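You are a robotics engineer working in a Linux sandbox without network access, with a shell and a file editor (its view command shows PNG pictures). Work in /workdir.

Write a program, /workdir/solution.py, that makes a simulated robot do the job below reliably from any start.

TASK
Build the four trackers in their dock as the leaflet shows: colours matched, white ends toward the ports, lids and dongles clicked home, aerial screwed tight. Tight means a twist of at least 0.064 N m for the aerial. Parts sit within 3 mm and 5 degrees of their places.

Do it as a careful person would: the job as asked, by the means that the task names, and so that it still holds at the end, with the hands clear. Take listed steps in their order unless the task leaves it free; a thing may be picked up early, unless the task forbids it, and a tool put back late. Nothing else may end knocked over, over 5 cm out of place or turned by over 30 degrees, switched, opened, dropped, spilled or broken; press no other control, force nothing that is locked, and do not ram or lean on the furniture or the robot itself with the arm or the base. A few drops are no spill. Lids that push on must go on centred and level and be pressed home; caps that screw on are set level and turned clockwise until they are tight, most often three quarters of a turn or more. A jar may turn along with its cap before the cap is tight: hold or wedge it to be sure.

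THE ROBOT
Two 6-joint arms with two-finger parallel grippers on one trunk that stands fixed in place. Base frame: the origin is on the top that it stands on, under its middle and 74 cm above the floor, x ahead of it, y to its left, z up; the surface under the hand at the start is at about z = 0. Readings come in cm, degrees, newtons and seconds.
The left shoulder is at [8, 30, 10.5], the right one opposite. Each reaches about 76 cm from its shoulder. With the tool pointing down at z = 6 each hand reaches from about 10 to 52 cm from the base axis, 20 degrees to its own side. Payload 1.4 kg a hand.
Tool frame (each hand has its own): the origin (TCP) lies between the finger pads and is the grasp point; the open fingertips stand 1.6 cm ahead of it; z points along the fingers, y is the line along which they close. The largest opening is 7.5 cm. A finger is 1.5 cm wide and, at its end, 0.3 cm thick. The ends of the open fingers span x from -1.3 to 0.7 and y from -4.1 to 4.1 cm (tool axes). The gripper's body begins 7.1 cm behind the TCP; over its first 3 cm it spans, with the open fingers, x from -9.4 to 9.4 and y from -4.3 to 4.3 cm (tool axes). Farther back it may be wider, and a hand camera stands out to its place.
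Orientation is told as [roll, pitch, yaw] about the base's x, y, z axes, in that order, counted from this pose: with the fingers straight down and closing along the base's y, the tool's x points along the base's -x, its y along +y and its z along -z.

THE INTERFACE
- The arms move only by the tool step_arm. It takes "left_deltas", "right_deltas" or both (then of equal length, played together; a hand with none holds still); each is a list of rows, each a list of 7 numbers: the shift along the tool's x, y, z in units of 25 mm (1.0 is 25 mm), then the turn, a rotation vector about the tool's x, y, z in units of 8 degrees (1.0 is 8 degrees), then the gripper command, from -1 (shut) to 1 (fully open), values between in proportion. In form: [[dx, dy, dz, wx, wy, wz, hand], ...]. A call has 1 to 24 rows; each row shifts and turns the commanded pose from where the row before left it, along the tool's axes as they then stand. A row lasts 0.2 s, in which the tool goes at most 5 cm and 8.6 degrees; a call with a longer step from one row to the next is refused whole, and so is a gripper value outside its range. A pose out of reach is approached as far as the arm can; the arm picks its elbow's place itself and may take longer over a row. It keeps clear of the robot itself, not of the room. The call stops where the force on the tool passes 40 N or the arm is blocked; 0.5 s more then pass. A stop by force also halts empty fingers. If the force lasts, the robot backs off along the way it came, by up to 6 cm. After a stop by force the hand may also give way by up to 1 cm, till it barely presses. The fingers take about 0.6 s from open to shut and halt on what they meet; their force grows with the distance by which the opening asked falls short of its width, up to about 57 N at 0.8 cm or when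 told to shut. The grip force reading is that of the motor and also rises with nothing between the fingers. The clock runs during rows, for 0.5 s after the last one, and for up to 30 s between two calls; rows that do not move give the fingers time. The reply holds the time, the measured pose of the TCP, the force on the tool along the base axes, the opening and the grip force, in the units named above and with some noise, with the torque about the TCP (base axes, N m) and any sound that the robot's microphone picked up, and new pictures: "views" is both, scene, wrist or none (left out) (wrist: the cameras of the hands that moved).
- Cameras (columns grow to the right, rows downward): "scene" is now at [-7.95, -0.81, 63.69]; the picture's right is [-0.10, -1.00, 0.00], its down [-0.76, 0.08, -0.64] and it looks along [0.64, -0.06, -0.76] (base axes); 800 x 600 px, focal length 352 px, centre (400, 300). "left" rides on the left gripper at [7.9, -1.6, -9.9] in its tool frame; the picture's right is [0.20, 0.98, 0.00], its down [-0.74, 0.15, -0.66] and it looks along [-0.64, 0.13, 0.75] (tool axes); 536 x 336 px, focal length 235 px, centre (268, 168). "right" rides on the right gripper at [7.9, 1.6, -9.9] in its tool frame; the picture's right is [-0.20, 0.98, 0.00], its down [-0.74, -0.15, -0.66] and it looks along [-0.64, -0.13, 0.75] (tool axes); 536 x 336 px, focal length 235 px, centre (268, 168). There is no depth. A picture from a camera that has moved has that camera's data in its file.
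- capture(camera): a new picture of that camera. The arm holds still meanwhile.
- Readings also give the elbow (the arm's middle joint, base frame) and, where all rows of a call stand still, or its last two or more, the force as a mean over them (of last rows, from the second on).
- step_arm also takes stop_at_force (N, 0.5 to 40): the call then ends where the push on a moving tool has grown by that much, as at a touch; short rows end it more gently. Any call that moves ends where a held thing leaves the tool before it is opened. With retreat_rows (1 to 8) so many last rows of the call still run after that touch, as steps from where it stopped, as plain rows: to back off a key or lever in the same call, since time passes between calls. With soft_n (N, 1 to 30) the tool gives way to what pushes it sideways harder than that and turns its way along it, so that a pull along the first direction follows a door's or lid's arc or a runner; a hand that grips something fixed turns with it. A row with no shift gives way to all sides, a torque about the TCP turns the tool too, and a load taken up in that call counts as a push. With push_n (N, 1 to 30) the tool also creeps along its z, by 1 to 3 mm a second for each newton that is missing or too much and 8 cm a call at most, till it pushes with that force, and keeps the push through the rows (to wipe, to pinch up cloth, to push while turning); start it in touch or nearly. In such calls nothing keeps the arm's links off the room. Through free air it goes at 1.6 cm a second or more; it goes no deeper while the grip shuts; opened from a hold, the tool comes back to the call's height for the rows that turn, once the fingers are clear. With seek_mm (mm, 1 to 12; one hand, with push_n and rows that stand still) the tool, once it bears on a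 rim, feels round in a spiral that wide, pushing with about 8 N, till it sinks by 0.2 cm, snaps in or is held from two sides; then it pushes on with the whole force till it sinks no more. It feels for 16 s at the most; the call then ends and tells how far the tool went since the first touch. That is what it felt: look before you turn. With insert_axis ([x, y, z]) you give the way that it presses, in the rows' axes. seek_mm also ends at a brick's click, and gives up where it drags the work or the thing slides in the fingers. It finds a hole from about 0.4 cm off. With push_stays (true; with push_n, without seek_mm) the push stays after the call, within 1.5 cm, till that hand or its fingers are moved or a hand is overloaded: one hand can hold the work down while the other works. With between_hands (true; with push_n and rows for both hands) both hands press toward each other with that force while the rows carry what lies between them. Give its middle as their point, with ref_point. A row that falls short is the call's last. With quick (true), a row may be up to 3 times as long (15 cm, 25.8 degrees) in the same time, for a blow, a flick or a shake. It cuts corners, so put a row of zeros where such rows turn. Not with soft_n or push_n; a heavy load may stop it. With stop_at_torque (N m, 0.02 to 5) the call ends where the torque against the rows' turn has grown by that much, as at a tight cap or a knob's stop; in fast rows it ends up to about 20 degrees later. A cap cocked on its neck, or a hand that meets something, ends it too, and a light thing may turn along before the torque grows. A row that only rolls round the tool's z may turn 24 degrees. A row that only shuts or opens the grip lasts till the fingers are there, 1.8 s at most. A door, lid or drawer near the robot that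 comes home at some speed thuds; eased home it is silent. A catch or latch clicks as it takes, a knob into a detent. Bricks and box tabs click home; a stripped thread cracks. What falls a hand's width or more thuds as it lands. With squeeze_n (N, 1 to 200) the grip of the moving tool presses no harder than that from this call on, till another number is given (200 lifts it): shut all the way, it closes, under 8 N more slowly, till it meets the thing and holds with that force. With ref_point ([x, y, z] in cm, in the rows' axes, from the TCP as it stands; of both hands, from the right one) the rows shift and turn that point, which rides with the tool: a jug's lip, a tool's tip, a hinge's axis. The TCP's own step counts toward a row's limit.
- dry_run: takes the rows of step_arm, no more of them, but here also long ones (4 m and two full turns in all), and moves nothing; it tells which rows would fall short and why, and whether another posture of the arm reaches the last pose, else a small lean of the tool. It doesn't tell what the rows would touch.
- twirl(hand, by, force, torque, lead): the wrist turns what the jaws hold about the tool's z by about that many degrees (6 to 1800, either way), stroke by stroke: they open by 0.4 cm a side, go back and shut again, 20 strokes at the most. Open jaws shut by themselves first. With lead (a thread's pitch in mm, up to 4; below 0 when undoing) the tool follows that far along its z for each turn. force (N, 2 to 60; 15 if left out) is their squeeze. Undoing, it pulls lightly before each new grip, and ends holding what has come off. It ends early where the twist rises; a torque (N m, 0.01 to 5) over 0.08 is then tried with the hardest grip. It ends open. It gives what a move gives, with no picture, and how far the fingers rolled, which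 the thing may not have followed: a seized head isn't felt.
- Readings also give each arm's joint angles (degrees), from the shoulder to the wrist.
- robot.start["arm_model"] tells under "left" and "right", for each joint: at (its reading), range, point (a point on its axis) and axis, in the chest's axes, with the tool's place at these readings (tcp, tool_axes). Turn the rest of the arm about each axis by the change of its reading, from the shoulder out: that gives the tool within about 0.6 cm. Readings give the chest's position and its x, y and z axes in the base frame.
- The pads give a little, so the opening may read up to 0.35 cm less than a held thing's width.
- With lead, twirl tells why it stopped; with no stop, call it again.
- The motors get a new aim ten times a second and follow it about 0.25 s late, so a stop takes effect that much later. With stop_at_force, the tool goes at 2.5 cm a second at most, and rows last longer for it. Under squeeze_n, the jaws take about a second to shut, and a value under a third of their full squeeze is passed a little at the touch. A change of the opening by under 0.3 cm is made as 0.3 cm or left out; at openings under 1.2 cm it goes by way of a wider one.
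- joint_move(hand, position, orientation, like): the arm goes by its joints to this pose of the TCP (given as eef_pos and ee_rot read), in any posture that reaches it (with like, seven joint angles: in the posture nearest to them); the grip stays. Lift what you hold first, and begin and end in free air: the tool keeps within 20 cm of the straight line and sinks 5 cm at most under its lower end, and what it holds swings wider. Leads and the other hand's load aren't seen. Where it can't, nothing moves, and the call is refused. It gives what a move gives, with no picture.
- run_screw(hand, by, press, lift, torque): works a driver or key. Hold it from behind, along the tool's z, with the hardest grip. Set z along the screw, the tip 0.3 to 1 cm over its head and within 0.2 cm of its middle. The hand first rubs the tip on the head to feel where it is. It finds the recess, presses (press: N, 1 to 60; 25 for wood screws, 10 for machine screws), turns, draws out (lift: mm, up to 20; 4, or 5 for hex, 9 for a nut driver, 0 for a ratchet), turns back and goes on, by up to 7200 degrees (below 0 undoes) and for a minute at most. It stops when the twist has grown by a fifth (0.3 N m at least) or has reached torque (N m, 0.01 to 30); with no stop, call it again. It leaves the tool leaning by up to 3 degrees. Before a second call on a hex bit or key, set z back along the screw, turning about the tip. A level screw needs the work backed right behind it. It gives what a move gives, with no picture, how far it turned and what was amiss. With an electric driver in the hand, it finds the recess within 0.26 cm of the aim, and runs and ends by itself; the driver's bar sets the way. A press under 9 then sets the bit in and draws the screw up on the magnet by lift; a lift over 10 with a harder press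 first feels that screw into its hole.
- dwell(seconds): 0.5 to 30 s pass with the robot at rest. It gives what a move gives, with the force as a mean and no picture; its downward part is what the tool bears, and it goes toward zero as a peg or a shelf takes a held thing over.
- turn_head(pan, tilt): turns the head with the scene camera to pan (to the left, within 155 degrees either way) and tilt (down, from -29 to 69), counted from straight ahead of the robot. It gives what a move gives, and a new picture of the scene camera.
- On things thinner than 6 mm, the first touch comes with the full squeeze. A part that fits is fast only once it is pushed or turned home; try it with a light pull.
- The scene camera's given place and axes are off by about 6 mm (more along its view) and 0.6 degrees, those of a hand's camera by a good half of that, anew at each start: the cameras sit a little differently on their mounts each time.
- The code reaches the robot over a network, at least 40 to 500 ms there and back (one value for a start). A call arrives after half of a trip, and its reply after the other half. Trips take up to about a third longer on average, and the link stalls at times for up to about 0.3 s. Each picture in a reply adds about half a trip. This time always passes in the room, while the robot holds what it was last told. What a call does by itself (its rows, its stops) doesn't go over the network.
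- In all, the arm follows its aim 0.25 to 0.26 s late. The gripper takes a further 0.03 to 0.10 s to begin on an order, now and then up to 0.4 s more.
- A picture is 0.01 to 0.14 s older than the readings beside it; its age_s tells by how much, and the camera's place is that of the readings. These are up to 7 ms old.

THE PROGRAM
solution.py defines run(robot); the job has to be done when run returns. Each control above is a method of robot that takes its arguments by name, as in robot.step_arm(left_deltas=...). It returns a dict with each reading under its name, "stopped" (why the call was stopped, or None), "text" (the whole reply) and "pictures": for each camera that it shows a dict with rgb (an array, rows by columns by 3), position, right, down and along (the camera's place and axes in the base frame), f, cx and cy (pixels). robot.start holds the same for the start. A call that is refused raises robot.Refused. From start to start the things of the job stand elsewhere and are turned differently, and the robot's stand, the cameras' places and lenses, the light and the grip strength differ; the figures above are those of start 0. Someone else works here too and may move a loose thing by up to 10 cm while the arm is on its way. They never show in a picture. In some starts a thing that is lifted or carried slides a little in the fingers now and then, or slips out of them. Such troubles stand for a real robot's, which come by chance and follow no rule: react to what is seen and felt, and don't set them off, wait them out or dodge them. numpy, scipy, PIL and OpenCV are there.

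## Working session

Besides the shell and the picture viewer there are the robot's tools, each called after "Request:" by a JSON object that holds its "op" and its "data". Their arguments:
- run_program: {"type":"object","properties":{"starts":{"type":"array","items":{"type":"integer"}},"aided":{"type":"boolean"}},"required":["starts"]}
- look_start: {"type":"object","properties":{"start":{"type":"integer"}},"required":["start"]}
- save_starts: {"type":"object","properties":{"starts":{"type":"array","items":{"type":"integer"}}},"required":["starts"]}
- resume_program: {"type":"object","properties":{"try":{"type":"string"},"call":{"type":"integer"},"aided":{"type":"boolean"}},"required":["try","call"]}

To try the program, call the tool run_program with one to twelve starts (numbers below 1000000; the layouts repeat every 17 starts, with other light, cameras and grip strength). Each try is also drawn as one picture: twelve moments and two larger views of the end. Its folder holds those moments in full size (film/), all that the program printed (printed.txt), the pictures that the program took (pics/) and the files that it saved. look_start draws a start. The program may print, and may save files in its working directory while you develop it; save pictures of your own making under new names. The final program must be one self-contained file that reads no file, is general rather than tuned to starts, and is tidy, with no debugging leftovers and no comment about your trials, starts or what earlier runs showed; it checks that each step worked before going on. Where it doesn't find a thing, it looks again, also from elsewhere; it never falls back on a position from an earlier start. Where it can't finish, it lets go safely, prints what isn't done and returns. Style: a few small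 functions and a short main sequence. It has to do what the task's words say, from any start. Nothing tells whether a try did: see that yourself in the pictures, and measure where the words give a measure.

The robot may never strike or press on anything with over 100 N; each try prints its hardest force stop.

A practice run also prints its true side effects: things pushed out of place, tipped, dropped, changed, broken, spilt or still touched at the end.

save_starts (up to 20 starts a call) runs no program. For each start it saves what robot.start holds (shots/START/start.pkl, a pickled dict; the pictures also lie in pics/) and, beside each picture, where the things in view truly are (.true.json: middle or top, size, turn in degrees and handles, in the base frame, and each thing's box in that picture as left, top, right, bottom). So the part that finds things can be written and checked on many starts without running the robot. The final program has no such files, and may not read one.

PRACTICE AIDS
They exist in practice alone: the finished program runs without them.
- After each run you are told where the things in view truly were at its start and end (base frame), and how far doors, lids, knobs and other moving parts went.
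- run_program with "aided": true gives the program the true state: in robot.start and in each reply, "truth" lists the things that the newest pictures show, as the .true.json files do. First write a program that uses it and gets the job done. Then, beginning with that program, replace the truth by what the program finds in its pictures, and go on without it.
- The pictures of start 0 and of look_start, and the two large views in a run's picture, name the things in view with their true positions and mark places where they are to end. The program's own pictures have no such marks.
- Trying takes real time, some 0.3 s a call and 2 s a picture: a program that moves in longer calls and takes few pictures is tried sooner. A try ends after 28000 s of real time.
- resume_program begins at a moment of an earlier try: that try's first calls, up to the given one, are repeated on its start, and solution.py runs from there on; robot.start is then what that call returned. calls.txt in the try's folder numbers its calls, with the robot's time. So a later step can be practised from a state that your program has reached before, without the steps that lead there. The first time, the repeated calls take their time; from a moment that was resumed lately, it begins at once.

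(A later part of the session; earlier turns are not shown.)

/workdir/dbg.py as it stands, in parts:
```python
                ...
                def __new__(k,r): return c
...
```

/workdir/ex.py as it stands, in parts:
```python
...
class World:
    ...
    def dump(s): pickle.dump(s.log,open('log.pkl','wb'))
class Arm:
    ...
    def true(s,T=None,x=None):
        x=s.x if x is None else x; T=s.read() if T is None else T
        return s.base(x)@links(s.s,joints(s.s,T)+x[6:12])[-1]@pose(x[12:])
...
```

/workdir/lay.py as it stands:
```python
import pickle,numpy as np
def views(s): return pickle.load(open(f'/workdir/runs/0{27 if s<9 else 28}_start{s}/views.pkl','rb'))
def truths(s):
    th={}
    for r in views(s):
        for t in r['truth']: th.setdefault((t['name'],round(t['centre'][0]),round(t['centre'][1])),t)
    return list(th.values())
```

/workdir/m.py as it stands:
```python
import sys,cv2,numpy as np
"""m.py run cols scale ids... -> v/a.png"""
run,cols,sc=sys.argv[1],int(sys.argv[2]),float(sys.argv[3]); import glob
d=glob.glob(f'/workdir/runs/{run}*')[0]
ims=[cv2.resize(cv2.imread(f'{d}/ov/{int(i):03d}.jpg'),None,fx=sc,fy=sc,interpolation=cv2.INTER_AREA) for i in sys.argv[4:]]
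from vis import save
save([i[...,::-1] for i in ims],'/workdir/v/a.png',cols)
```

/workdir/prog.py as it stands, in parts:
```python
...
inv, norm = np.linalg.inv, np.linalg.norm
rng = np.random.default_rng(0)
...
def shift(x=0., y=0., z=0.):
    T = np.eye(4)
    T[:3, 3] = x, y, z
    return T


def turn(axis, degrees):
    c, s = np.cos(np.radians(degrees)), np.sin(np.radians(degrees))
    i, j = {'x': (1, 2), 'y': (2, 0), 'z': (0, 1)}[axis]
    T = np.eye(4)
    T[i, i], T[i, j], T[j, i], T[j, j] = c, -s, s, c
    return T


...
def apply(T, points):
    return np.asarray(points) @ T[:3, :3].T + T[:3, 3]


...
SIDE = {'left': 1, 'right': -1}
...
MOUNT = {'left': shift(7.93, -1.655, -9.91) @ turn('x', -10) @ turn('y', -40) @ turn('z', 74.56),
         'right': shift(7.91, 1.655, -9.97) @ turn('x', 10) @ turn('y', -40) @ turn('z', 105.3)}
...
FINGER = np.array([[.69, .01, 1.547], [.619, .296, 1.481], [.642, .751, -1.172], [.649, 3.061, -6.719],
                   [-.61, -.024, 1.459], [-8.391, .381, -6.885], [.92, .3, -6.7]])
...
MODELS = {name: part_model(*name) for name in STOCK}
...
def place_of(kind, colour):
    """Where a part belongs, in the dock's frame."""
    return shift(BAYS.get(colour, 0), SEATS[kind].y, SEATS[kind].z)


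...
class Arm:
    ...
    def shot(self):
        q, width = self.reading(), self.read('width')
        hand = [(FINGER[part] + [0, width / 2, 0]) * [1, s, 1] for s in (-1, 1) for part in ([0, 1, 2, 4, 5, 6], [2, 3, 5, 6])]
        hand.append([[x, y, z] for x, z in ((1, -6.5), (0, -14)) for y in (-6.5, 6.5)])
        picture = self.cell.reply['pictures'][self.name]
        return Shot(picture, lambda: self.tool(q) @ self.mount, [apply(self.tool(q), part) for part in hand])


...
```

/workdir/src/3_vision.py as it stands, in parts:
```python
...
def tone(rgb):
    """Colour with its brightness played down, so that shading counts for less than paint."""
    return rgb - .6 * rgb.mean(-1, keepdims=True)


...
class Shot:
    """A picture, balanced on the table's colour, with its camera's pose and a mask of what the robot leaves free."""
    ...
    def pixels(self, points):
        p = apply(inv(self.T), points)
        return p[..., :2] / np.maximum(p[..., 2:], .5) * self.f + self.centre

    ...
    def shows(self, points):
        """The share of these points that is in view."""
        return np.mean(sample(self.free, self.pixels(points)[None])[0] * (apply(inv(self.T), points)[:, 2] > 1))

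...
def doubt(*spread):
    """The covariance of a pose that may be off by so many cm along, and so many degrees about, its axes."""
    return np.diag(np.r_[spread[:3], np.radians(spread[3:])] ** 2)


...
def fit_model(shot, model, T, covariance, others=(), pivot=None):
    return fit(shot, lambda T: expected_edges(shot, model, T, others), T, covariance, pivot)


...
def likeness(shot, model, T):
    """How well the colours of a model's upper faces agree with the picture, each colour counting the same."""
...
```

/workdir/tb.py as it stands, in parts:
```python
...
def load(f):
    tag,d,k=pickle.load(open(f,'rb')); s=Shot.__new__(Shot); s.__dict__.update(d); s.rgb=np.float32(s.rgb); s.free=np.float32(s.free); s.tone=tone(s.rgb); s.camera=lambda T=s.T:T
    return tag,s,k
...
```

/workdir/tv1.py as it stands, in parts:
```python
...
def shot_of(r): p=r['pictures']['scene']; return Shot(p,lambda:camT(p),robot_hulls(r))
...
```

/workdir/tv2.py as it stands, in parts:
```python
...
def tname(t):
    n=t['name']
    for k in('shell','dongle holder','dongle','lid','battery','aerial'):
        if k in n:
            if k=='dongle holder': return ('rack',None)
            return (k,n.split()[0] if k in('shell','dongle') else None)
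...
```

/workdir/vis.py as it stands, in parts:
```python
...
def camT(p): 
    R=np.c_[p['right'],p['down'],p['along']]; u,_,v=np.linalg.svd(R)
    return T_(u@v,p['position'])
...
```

View /workdir/v/a.png

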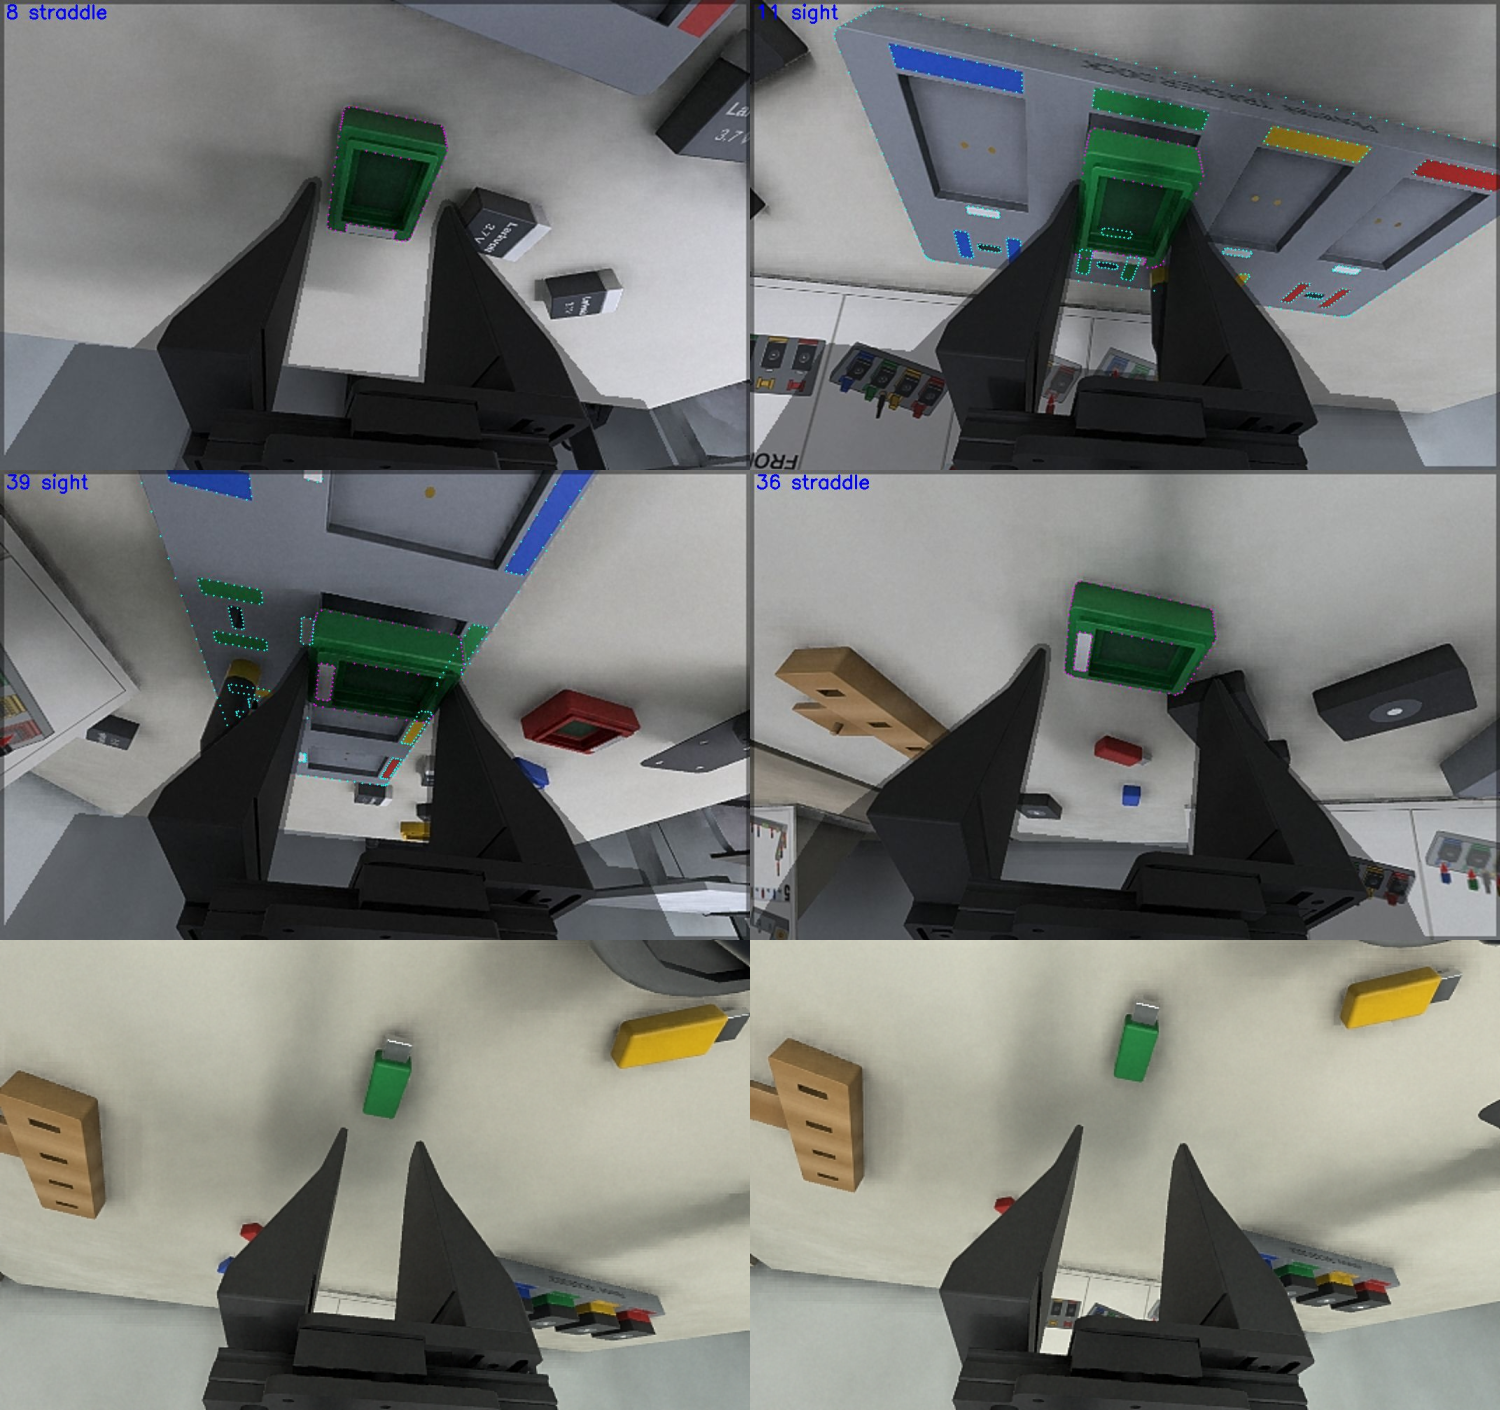

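```bash
cd /workdir; cat > tc.py <<'E'
from tb import *
tag,s,k=load('runs/031_start2/sh/011.pkl')
tool=k['tool']; D=k['dock']; held=k['held']; place=D@place_of('shell','green')
for dz in (1.0,):
    T=shift(z=dz)@place@inv(held)
    print('aerial top in tool',apply(inv(T),apply(D,[0,4.4,8.5])), 'half opening',4.33/2)
print([t for t in k['truth'] if t['name']=='aerial'])
E
python3 tc.py; grep -n "size" runs/031_start2/printed.txt | head -2; python3 - <<'E'
import json
t=json.load(open('/workdir/shots/1/pics/000_scene.true.json'))
for x in (t if isinstance(t,list) else t['things']):
    if 'aerial' in str(x) or 'dock' in str(x): print(x)
E
```

```text
aerial top in tool [-7.52  3.55 -4.76] half opening 2.165
[{'name': 'aerial', 'centre': [41.6, 30.2, 6.9], 'size': [1.6, 1.6, 8.5], 'yaw': 127.0, 'tilt': 0, 'foot_top_z': [2.6, 11.1]}]
{'name': 'charging dock', 'centre': [22.2, -8.9, 1.8], 'size': [29.0, 13.0, 3.5], 'yaw': 170.0, 'tilt': 0, 'foot_top_z': [0.0, 3.5], 'box': [396, 252, 485, 415]}
```

```bash
cd /workdir; grep -v "dock resid" runs/031_start1/o.txt | awk '$1>=319 && $1<=430' | cut -c1-170
```

```text
 319   880   inspect q0.94 mm [-0.4, 1.0, -0.6] deg [0.5, 0.1, -0.2] im86
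 319   880  INSPECT ('lid', None) ok TRUE off [-0.8, 0.3, -0.0] yaw 0 tilt 0
 319   880 === install ('dongle', 'blue') 10.5 real 520s
 319   880  plan 0.4s right ('dongle', 'blue') [ 35.7 -28.4   0.4] q0.74 yaw 270 tilt -78 0 cost 5.3  [10.5  4.4]
 321   888    straddle q0.59 mm [0.8, -0.1, -0.4] deg [0.0, 0.2, -0.0] im87
 322   890   straddle moved mm [0.8, -0.1, -0.4] deg [0.0, 0.2, -0.0] true-est [10.7, -6.2, 2.5] yaw -125/55 tilt 90 landed mm [-0.4, -2.3, -0.7] deg [-0.3, -0.2, -0.1]
 324   893  took w 1.70 of 1.77 43.0
 324   893  tilt in hand -78
 334   910  sight 1.0 mm [-0.1, -12.4, 15.7] deg [-89.0, 0.0, -0.1]  im88
 334   910  tilt in hand 11
 334   910  tilt in hand 11
 342   927  sight 1.0 mm [-0.0, 0.6, 0.0] deg [1.2, 0.1, -0.0]  im89
 342   927  tilt in hand 10
 342   927  tilt in hand 10
 349   941  sight 0.74 mm [-0.1, 3.8, 0.3] deg [15.5, 0.2, 0.0]  im90
 349   941  tilt in hand -6
 349   941  tilt in hand -6
 350   945  sight 0.75 mm [-0.0, -0.0, 0.0] deg [0.0, 0.1, -0.0] true-est in dock [-0.3, -2.5, 12.7] im91
 351   948  sight 0.59 mm [0.0, -0.6, -1.6] deg [-3.5, -0.1, -0.1] true-est in dock [-0.5, -1.8, 14.8] im92
 352   950  sight 0.77 mm [-0.0, -0.1, -0.8] deg [-2.8, 0.0, -0.1] true-est in dock [0.0, -2.4, 15.4] im93
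 353   956  feel_in True mm [1.1, -1.0, 0.1] deg [0.2, -0.8, -0.2]
 358   965  click False 4 mm [1.1, 4.5, -2.4] deg [0.9, -0.9, -0.3]
 360   967  sight 1.0 mm [0.0, -0.0, -0.0] deg [-0.0, -0.0, -0.0] true-est in dock [-0.5, -3.4, 14.9] im94
 361   970  sight 0.5 mm [0.0, 0.1, -0.1] deg [0.1, 0.0, -0.0] true-est in dock [-0.2, -3.3, 14.6] im95
 362   972  sight 0.62 mm [0.0, -0.1, -0.0] deg [0.0, -0.0, -0.0] true-est in dock [-1.0, -2.6, 15.2] im96
 363   978  feel_in True mm [-1.6, -0.9, -1.2] deg [0.1, -0.1, 0.1]
 368   987  click False 4 mm [-2.2, 1.7, -3.5] deg [0.4, 0.0, -0.0]
 370   989  sight 0.38 mm [-0.0, -0.0, 0.0] deg [-0.0, 0.0, -0.0] true-est in dock [-0.3, -3.1, 14.4] im97
 371   992  sight 0.6 mm [0.0, -0.2, -0.4] deg [0.4, -0.0, -0.0] true-est in dock [-1.0, -2.5, 14.8] im98
 372   995  sight 0.79 mm [-0.0, 0.2, -0.5] deg [-3.9, -0.0, -0.1] true-est in dock [-0.9, -2.5, 14.9] im99
 373  1000  feel_in True mm [-1.7, -1.4, 0.1] deg [-0.2, 0.1, 0.2]
 378  1009  click False 4 mm [-1.2, 0.9, -3.0] deg [0.3, 0.1, 0.3]
 380  1011  sight 1.0 mm [-0.0, 0.3, -0.1] deg [0.2, 0.0, 0.0] true-est in dock [-0.1, -3.6, 15.8] im100
 381  1014  sight 0.64 mm [-0.0, -0.2, 0.1] deg [-0.1, 0.0, 0.0] true-est in dock [-0.3, -3.9, 15.8] im101
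 382  1016  sight 0.43 mm [-0.0, -0.0, 0.0] deg [-0.0, 0.0, -0.0] true-est in dock [-0.1, -4.1, 15.6] im102
 383  1022  feel_in False mm [-1.6, -3.1, -2.1] deg [-0.3, -0.2, 0.3]
 385  1025  sight 1.0 mm [-0.0, -0.0, 0.0] deg [-0.0, 0.0, -0.0] true-est in dock [-0.5, -4.0, 15.5] im103
 385  1025 !! install it does not go in
 385  1025 PRINT Trying again: it does not go in.
 385  1025 recover
 386  1027  set down [27.   3.   2.2]
 397  1054 survey 5 dock mm [0.1, -0.2, 0.0] deg [0.0, 0.0, 0.1] bdon:0.84 rdon:0.88 rac:0.87 gdon:0.80 ydon:0.69
 397  1054 === install ('dongle', 'blue') 10.5 real 629s
 397  1054  plan 0.4s right ('dongle', 'blue') [31.9  2.9  0.5] q0.84 yaw 90 tilt 66 -8 cost 5.2  [10.5  4.4]
 399  1068    straddle q0.84 mm [1.6, -0.2, -1.2] deg [-0.1, 0.1, 0.0] im104
 400  1071   straddle moved mm [1.6, -0.2, -1.2] deg [-0.1, 0.1, 0.0] true-est [-2.1, -0.6, 1.9] yaw -90/-90 tilt 90 landed mm [-0.5, -2.9, 0.1] deg [-0.2, 0.1, -0.0]
 402  1073  took w 1.70 of 1.77 42.7
 402  1073  tilt in hand 66
 412  1091  sight 0.94 mm [0.1, -14.3, 9.4] deg [-64.2, -0.2, 0.0] true-est in dock [-0.4, 3.7, 5.7] im105
 412  1091  tilt in hand 2
 412  1091  tilt in hand 2
 419  1105  sight 1.0 mm [0.2, -2.1, 2.1] deg [-2.8, -0.2, 0.1] true-est in dock [-0.5, 2.9, 3.9] im106
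 419  1105  tilt in hand -1
 419  1105  tilt in hand -1
 420  1109  sight 0.95 mm [0.1, -0.1, 0.1] deg [0.1, -0.1, 0.0] true-est in dock [-0.6, 2.2, 4.4] im107
 421  1112  sight 1.0 mm [0.0, -0.1, 0.0] deg [-0.2, 0.0, -0.0] true-est in dock [0.3, 2.8, 4.7] im108
 422  1115  sight 1.0 mm [0.0, 0.0, 0.0] deg [-0.1, -0.0, 0.0] true-est in dock [-0.1, 2.9, 4.4] im109
 423  1121  feel_in True mm [-0.1, 1.4, 2.9] deg [-0.0, 0.2, 0.2]
 425  1124   > step_arm None ['heard: snap'] {'right': [0.3, -0.2, 13.0]}
 426  1126  click True 2 mm [-0.2, 0.3, -3.4] deg [-0.1, 0.2, 0.2]
 429  1130   inspect q0.94 mm [-0.5, -0.5, -0.7] deg [1.8, -0.2, -0.0] im110
 429  1130  INSPECT ('dongle', 'blue') ok TRUE off [-0.2, 0.9, -0.0] yaw 0 tilt 1
 429  1130 === install ('dongle', 'green') 3.5 real 676s
 429  1130  plan 0.5s right ('dongle', 'green') [ 47.3 -29.6   0.5] q0.80 yaw 90 tilt 66 0 cost 4.6  [3.5 4.4]
```

```bash
cd /workdir; ls runs/031_start1/pics | sed 's/^[0-9]*//' | sort | uniq -c; cat runs/031_start1/pics/$(ls runs/031_start1/pics | grep right.json | sed -n 20p); du -sh runs/031_start1; python3 m.py 031_start1 3 .5 87 88 91 104 105 108 129 130 131 132 133 134; grep -v "dock resid" runs/031_start1/o.txt | awk '$1>=495' | cut -c1-170
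```

```text
     44 _left.json
     44 _left.png
    153 _right.json
    153 _right.png
     46 _scene.json
     46 _scene.png
{"position": [14.72, -18.4, 23.59], "right": [-0.5947, 0.8036, 0.0233], "down": [0.6125, 0.4342, 0.6605], "along": [0.5206, 0.4071, -0.7504], "f": 235.1, "cx": 268.0, "cy": 168.0, "age_s": 0.038}283M	runs/031_start1
 495  1277   inspect q0.83 mm [0.9, -0.3, -0.4] deg [1.3, 1.3, -0.5] im125
 495  1277  INSPECT ('dongle', 'yellow') ok TRUE off [-1.3, 0.4, -0.0] yaw 0 tilt 3
 495  1277 === install ('dongle', 'red') -10.5 real 788s
 495  1277  plan 0.3s right ('dongle', 'red') [ 45.8 -22.5   0.5] q0.84 yaw 270 tilt -90 0 cost 7.4  [-10.5   4.4]
 497  1285    straddle q0.62 mm [-0.1, -0.8, 12.1] deg [-0.0, 179.6, 0.2] im126
 497  1285   !! straddle it is not under the hand
 497  1285  !! take it is not under the hand
 497  1285 !! install it is not under the hand
 497  1285 PRINT Trying again: it is not under the hand.
 497  1285 recover
 506  1305 survey 2 dock mm [0.1, -0.2, 0.0] deg [0.0, 0.0, 0.1] rac:0.84 rdon:0.68
 506  1305 === install ('dongle', 'red') -10.5 real 807s
 506  1305  plan 0.3s right ('dongle', 'red') [ 45.6 -22.6   0.4] q0.68 yaw 270 tilt -90 -8 cost 7.7  [-10.5   4.4]
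 508  1318    straddle q0.68 mm [-2.0, -0.7, 12.8] deg [0.1, 179.9, 0.1] im127
 508  1318   !! straddle it is not under the hand
 508  1318  !! take it is not under the hand
 508  1318 !! install it is not under the hand
 508  1318 PRINT Trying again: it is not under the hand.
 508  1318 recover
 517  1338 survey 2 dock mm [0.2, -0.3, 0.0] deg [0.0, 0.0, 0.1] rac:0.86 rdon:0.68
 517  1338 === install ('dongle', 'red') -10.5 real 828s
 517  1338  plan 0.5s right ('dongle', 'red') [ 45.7 -22.6   0.4] q0.68 yaw 270 tilt -90 8 cost 9.5  [-10.5   4.4]
 519  1351    straddle q0.69 mm [-1.9, -0.2, 1.8] deg [0.0, -0.0, -0.0] im128
 521  1354   straddle moved mm [-1.9, -0.2, 1.8] deg [0.0, -0.0, -0.0] true-est [0.4, 0.6, 2.3] yaw 63/63 tilt 90 landed mm [2.1, -1.1, 0.6] deg [0.0, 0.1, 0.2]
 523  1357  took w 1.70 of 1.77 42.5
 523  1357  tilt in hand -90
 535  1377  sight 0.86 mm [0.0, -8.3, 19.2] deg [-103.3, 0.0, 0.1] true-est in dock [-0.1, -2.1, -3.6] im129
 535  1377  tilt in hand 13
 535  1377  tilt in hand 13
 536  1381  sight 0.54 mm [0.0, 0.0, -0.0] deg [0.0, -0.0, 0.0] true-est in dock [-0.9, -1.9, -3.8] im130
 537  1384  sight 1.0 mm [0.0, -0.1, 0.0] deg [0.0, -0.0, 0.0] true-est in dock [-0.9, -2.2, -3.7] im131
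 538  1386  !! sight it is not to be seen in the fingers [np.float64(0.29), 0.0] im132
 538  1386 !! install it is not to be seen in the fingers
 538  1386 PRINT Trying again: it is not to be seen in the fingers.
 538  1386 recover
 539  1388  set down [27.   3.   2.2]
 550  1417 survey 2 dock mm [0.3, -0.1, 0.0] deg [0.0, 0.0, 0.1] rdon:0.83 rac:0.85
 550  1417 === install ('dongle', 'red') -10.5 real 882s
 550  1417  plan 0.4s right ('dongle', 'red') [27.9  1.1  0.5] q0.83 yaw 90 tilt 66 -8 cost 7.6  [-10.5   4.4]
 552  1432    straddle q0.56 mm [1.0, -0.2, 0.8] deg [0.0, -0.3, 0.0] im133
 553  1434   straddle moved mm [1.0, -0.2, 0.8] deg [0.0, -0.3, 0.0] true-est [0.9, -3.4, 2.1] yaw 30/29 tilt 90 landed mm [-0.1, 0.6, -0.0] deg [-0.0, 0.3, 0.1]
 555  1437  took w 1.70 of 1.77 41.6
 555  1437  tilt in hand 66
 562  1451  sight 0.73 mm [-0.1, -10.3, 2.2] deg [-7.8, -0.1, 0.0] true-est in dock [-1.1, 10.3, 4.5] im134
 562  1451  tilt in hand 58
 562  1451  tilt in hand 58
 574  1470  !! sight it is not to be seen in the fingers [np.float64(0.0), np.float64(0.25), np.float64(0.0), np.float64(0.29), np.float64(0.0), np.float64(0.0), np.float
 574  1470 !! install it is not to be seen in the fingers
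 574  1470 PRINT Trying again: it is not to be seen in the fingers.
 574  1470 recover
 575  1473  set down [29.5   3.    0.56]
 586  1499 survey 2 dock mm [0.2, -0.4, 0.0] deg [0.0, 0.0, 0.1] rdon:0.86 rac:0.85
 586  1499 === install ('dongle', 'red') -10.5 real 939s
 586  1499  plan 0.4s right ('dongle', 'red') [29.2 -0.1  0.5] q0.86 yaw 90 tilt 78 8 cost 9.3  [-10.5   4.4]
 587  1511  plan 0.4s right ('dongle', 'red') [29.2 -1.   0.5] q0.79 yaw 270 tilt -78 0 cost 7.8  [-10.5   4.4]
 588  1513  plan 0.4s right ('dongle', 'red') [29.2 -0.   0.4] q0.68 yaw 90 tilt 78 -16 cost 7.6  [-10.5   4.4]
 589  1515  plan 0.5s right ('dongle', 'red') [29.4 -1.   0.4] q0.71 yaw 270 tilt -90 -24 cost 9.6  [-10.5   4.4]
 590  1517  plan 0.4s right ('dongle', 'red') [29.2  0.1  0.3] q0.73 yaw 90 tilt 78 16 cost 8.3  [-10.5   4.4]
 591  1519  plan 0.4s right ('dongle', 'red') [29.4 -0.9  0.3] q0.78 yaw 270 tilt -90 -8 cost 8.3  [-10.5   4.4]
 592  1521 !! install it is never where it was seen
 592  1521 PRINT Trying again: it is never where it was seen.
 592  1521 recover
 601  1542 survey 2 dock mm [0.2, -0.4, 0.0] deg [0.0, 0.0, 0.1] rdon:0.86 rac:0.86
 601  1542 === install ('dongle', 'red') -10.5 real 969s
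 601  1542  plan 0.4s right ('dongle', 'red') [29.5 -0.1  0.2] q0.86 yaw 90 tilt 78 0 cost 4.9  [-10.5   4.4]
 602  1554  plan 0.4s right ('dongle', 'red') [29.2 -0.8  0.2] q0.75 yaw 270 tilt -90 0 cost 9.7  [-10.5   4.4]
 604  1558    straddle q0.65 mm [-1.4, -0.4, -0.2] deg [0.1, -0.3, -0.0] im136
 606  1562   straddle moved mm [-1.4, -0.4, -0.2] deg [0.1, -0.3, -0.0] true-est [-1.2, 7.8, 3.8] yaw 4/-176 tilt 90 landed mm [0.6, 0.5, 0.1] deg [-0.2, -0.4, 0.1]
 608  1564  took w 1.70 of 1.77 43.9
 608  1564  tilt in hand -90
 615  1580  sight 0.64 mm [-0.0, -8.6, 17.3] deg [-95.8, 0.1, 0.0] true-est in dock [-2.4, 0.4, 8.4] im137
 615  1580  tilt in hand 6
 615  1580  tilt in hand 6
 616  1585  sight 0.5 mm [-0.0, 0.1, -0.0] deg [0.0, 0.0, 0.0] true-est in dock [-0.1, -2.1, 7.7] im138
 617  1588  sight 1.0 mm [0.0, -0.1, 0.0] deg [-0.6, -0.0, 0.0] true-est in dock [-0.5, -1.8, 8.2] im139
 618  1590  sight 0.57 mm [-0.0, 0.2, -0.1] deg [0.1, -0.0, -0.0] true-est in dock [-0.4, -2.8, 7.7] im140
 619  1596  feel_in False mm [4.5, 3.5, 2.1] deg [0.0, -1.4, -0.1]
 621  1599  sight 0.7 mm [0.0, -0.0, 0.0] deg [-0.0, -0.0, 0.0] true-est in dock [-1.0, -2.6, 8.2] im141
 622  1602  sight 0.57 mm [0.0, 0.0, -0.1] deg [-2.9, 0.0, 0.0] true-est in dock [-0.7, -2.6, 7.6] im142
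 623  1604  !! sight it is not to be seen in the fingers [0.0, 0.0] im143
 623  1604 !! install it is not to be seen in the fingers
 623  1604 PRINT Stopped, because it is not to be seen in the fingers. Not done: red dongle
 623  1604 recover
 624  1606  set down [27.   3.   2.2]
 630  1619 END real 1014s
```

View /workdir/v/a.png

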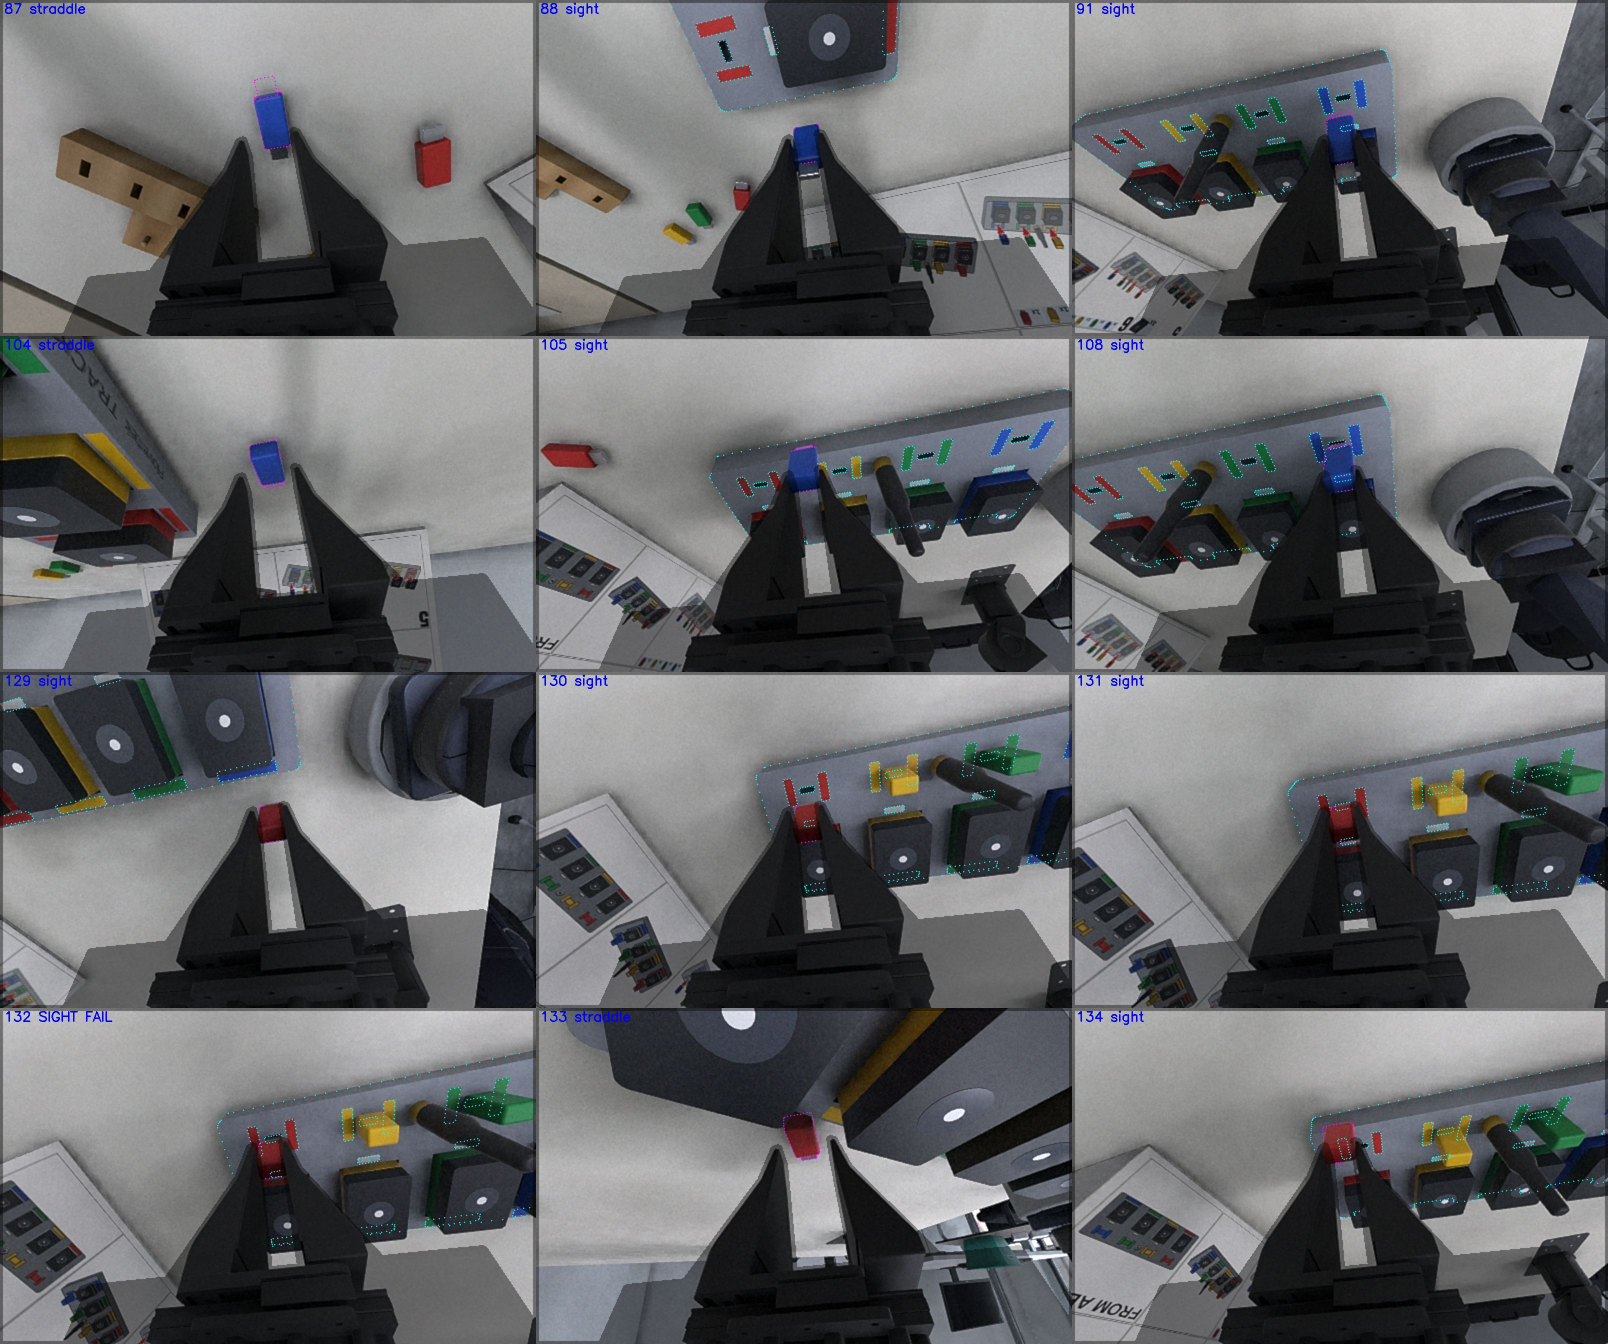

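```bash
cd /workdir; cat > ds.py <<'E'
"""data set of small crops with true poses, for the which-way-round test"""
from tb import *
from tv2 import tname
import json,os
def handmask(p,h,w=3.9):
    Tl=camT(p)@inv(MOUNT[h])
    hand=[(FINGER[part]+[0,y,0])*[1,s_,1] for y in (w,) for s_ in (-1,1) for part in ([0,1,2,4,5,6],[2,3,5,6])]+[[[x,y,z] for x,z in ((1,-6.5),(0,-14)) for y in (-6.5,6.5)]]
    return [apply(Tl,x) for x in hand]
def crop(shot,T):
    u,v=shot.pixels(T[:3,3]).astype(int); a,b=max(0,u-70),max(0,v-70)
    s=Shot.__new__(Shot); s.T,s.f,s.centre=shot.T,shot.f,shot.centre-[a,b]; s.rgb=shot.rgb[b:v+70,a:u+70].copy(); s.free=shot.free[b:v+70,a:u+70].copy(); s.tone=tone(s.rgb); return s
def add(out,kind,tag,shot,th,far,dt):
    for t in th:
        n=tname(t)
        if not n or n[0] not in('dongle','battery','shell') or t['centre'][2]>1.05 or (n[0]=='dongle' and t['centre'][2]>.65): continue
        T=shift(*t['centre'])@turn('z',t['yaw'])@(turn('x',90) if n[0]=='dongle' else np.eye(4))
        if norm(shot.T[:3,3]-T[:3,3])<far and shot.shows(apply(T,MODELS[n].points))>.8:
            T2,a,_=fit_model(shot,MODELS[n],T,dt)
            if a>.5 and likeness(shot,MODELS[n],T2)>.3: out.append((kind,tag,crop(shot,T2),T2,n))
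if __name__=='__main__':
    out=[]
    for s in range(17):
        V=views(s); th=truths(s)
        for i in(4,5,6): add(out,'head',s,shot_of(V[i]),th,115,doubt(.7,.7,.15,1,1,3))
    for d in sorted(glob.glob('shots/*/start.pkl')):
        r=pickle.load(open(d,'rb'))
        for h in SIDE:
            p=r['pictures'][h]; t=json.load(open(os.path.dirname(d)+f'/pics/000_{h}.true.json')); t=t if isinstance(t,list) else t['things']
            add(out,'start',d.split('/')[1],Shot(p,lambda p=p:camT(p),handmask(p,h)),t,34,doubt(1.2,1.2,.3,2,2,4))
    for f in sorted(glob.glob('runs/*/sh/*.pkl')):
        tag,s,k=load(f)
        if tag in('straddle','notice') or tag=='sight' and rng.random()<.3: add(out,'near',f[5:],s,k['truth'],30,doubt(.4,.4,.15,1,1,2))
    pickle.dump(out,open('v/ds.pkl','wb'))
    from collections import Counter; print(Counter((o[0],o[4][0]) for o in out))
E
ls shots
```

```text
0
1
10
11
12
13
14
15
16
2
3
4
5
6
7
8
9
```

Request:
{"op": "save_starts", "data": {"starts": [100,101,102,103,104,105,106,107,108,109,110,111,112,113,114,115,116,117,118,119]}}

```text
shots/100: start.pkl, pics/000_scene.true.json, pics/000_right.true.json, pics/000_left.true.json
shots/101: start.pkl, pics/000_scene.true.json, pics/000_right.true.json, pics/000_left.true.json
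shots/102: start.pkl, pics/000_scene.true.json, pics/000_right.true.json, pics/000_left.true.json
shots/103: start.pkl, pics/000_scene.true.json, pics/000_right.true.json, pics/000_left.true.json
shots/104: start.pkl, pics/000_scene.true.json, pics/000_right.true.json, pics/000_left.true.json
shots/105: start.pkl, pics/000_scene.true.json, pics/000_right.true.json, pics/000_left.true.json
shots/106: start.pkl, pics/000_scene.true.json, pics/000_right.true.json, pics/000_left.true.json
shots/107: start.pkl, pics/000_scene.true.json, pics/000_right.true.json, pics/000_left.true.json
shots/108: start.pkl, pics/000_scene.true.json, pics/000_right.true.json, pics/000_left.true.json
shots/109: start.pkl, pics/000_scene.true.json, pics/000_right.true.json, pics/000_left.true.json
shots/110: start.pkl, pics/000_scene.true.json, pics/000_right.true.json, pics/000_left.true.json
shots/111: start.pkl, pics/000_scene.true.json, pics/000_right.true.json, pics/000_left.true.json
shots/112: start.pkl, pics/000_scene.true.json, pics/000_right.true.json, pics/000_left.true.json
shots/113: start.pkl, pics/000_scene.true.json, pics/000_right.true.json, pics/000_left.true.json
shots/114: start.pkl, pics/000_scene.true.json, pics/000_right.true.json, pics/000_left.true.json
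shots/115: start.pkl, pics/000_scene.true.json, pics/000_right.true.json, pics/000_left.true.json
shots/116: start.pkl, pics/000_scene.true.json, pics/000_right.true.json, pics/000_left.true.json
shots/117: start.pkl, pics/000_scene.true.json, pics/000_right.true.json, pics/000_left.true.json
shots/118: start.pkl, pics/000_scene.true.json, pics/000_right.true.json, pics/000_left.true.json
shots/119: start.pkl, pics/000_scene.true.json, pics/000_right.true.json, pics/000_left.true.json
```

```bash
cd /workdir && wc -l src/*.py && ls
```

```text
  181 src/1_geometry.py
  167 src/2_things.py
  334 src/3_vision.py
  165 src/4_arm.py
  198 src/5_cell.py
  168 src/6_plan.py
  284 src/7_work.py
 1497 total
Ts.pkl
__pycache__
aer.pkl
arm.py
bund.py
cal1.pkl
cal9.pkl
dbg.py
dev.py
dev2.py
dev_solution.py
ds.py
ex.py
ex2.py
fake.py
geo.py
kin.py
lay.py
m.py
mk.sh
mont.py
parts.py
pics
prog.py
runs
shots
sm.py
solution.py
src
start0
state1.pkl
t1.py
t2.py
t3.py
t4.py
t5.py
t6.py
t7.py
t8.py
tb.py
tb2.py
tb3.py
tc.py
tp1.py
tp2.py
tp3.py
tp4.py
tv1.py
tv2.py
tv3.py
tv4.py
tv5.py
v
vis.py
z1.py
z2.py
z3.py
z4.py
z5.py
z6.py
z7.py
```

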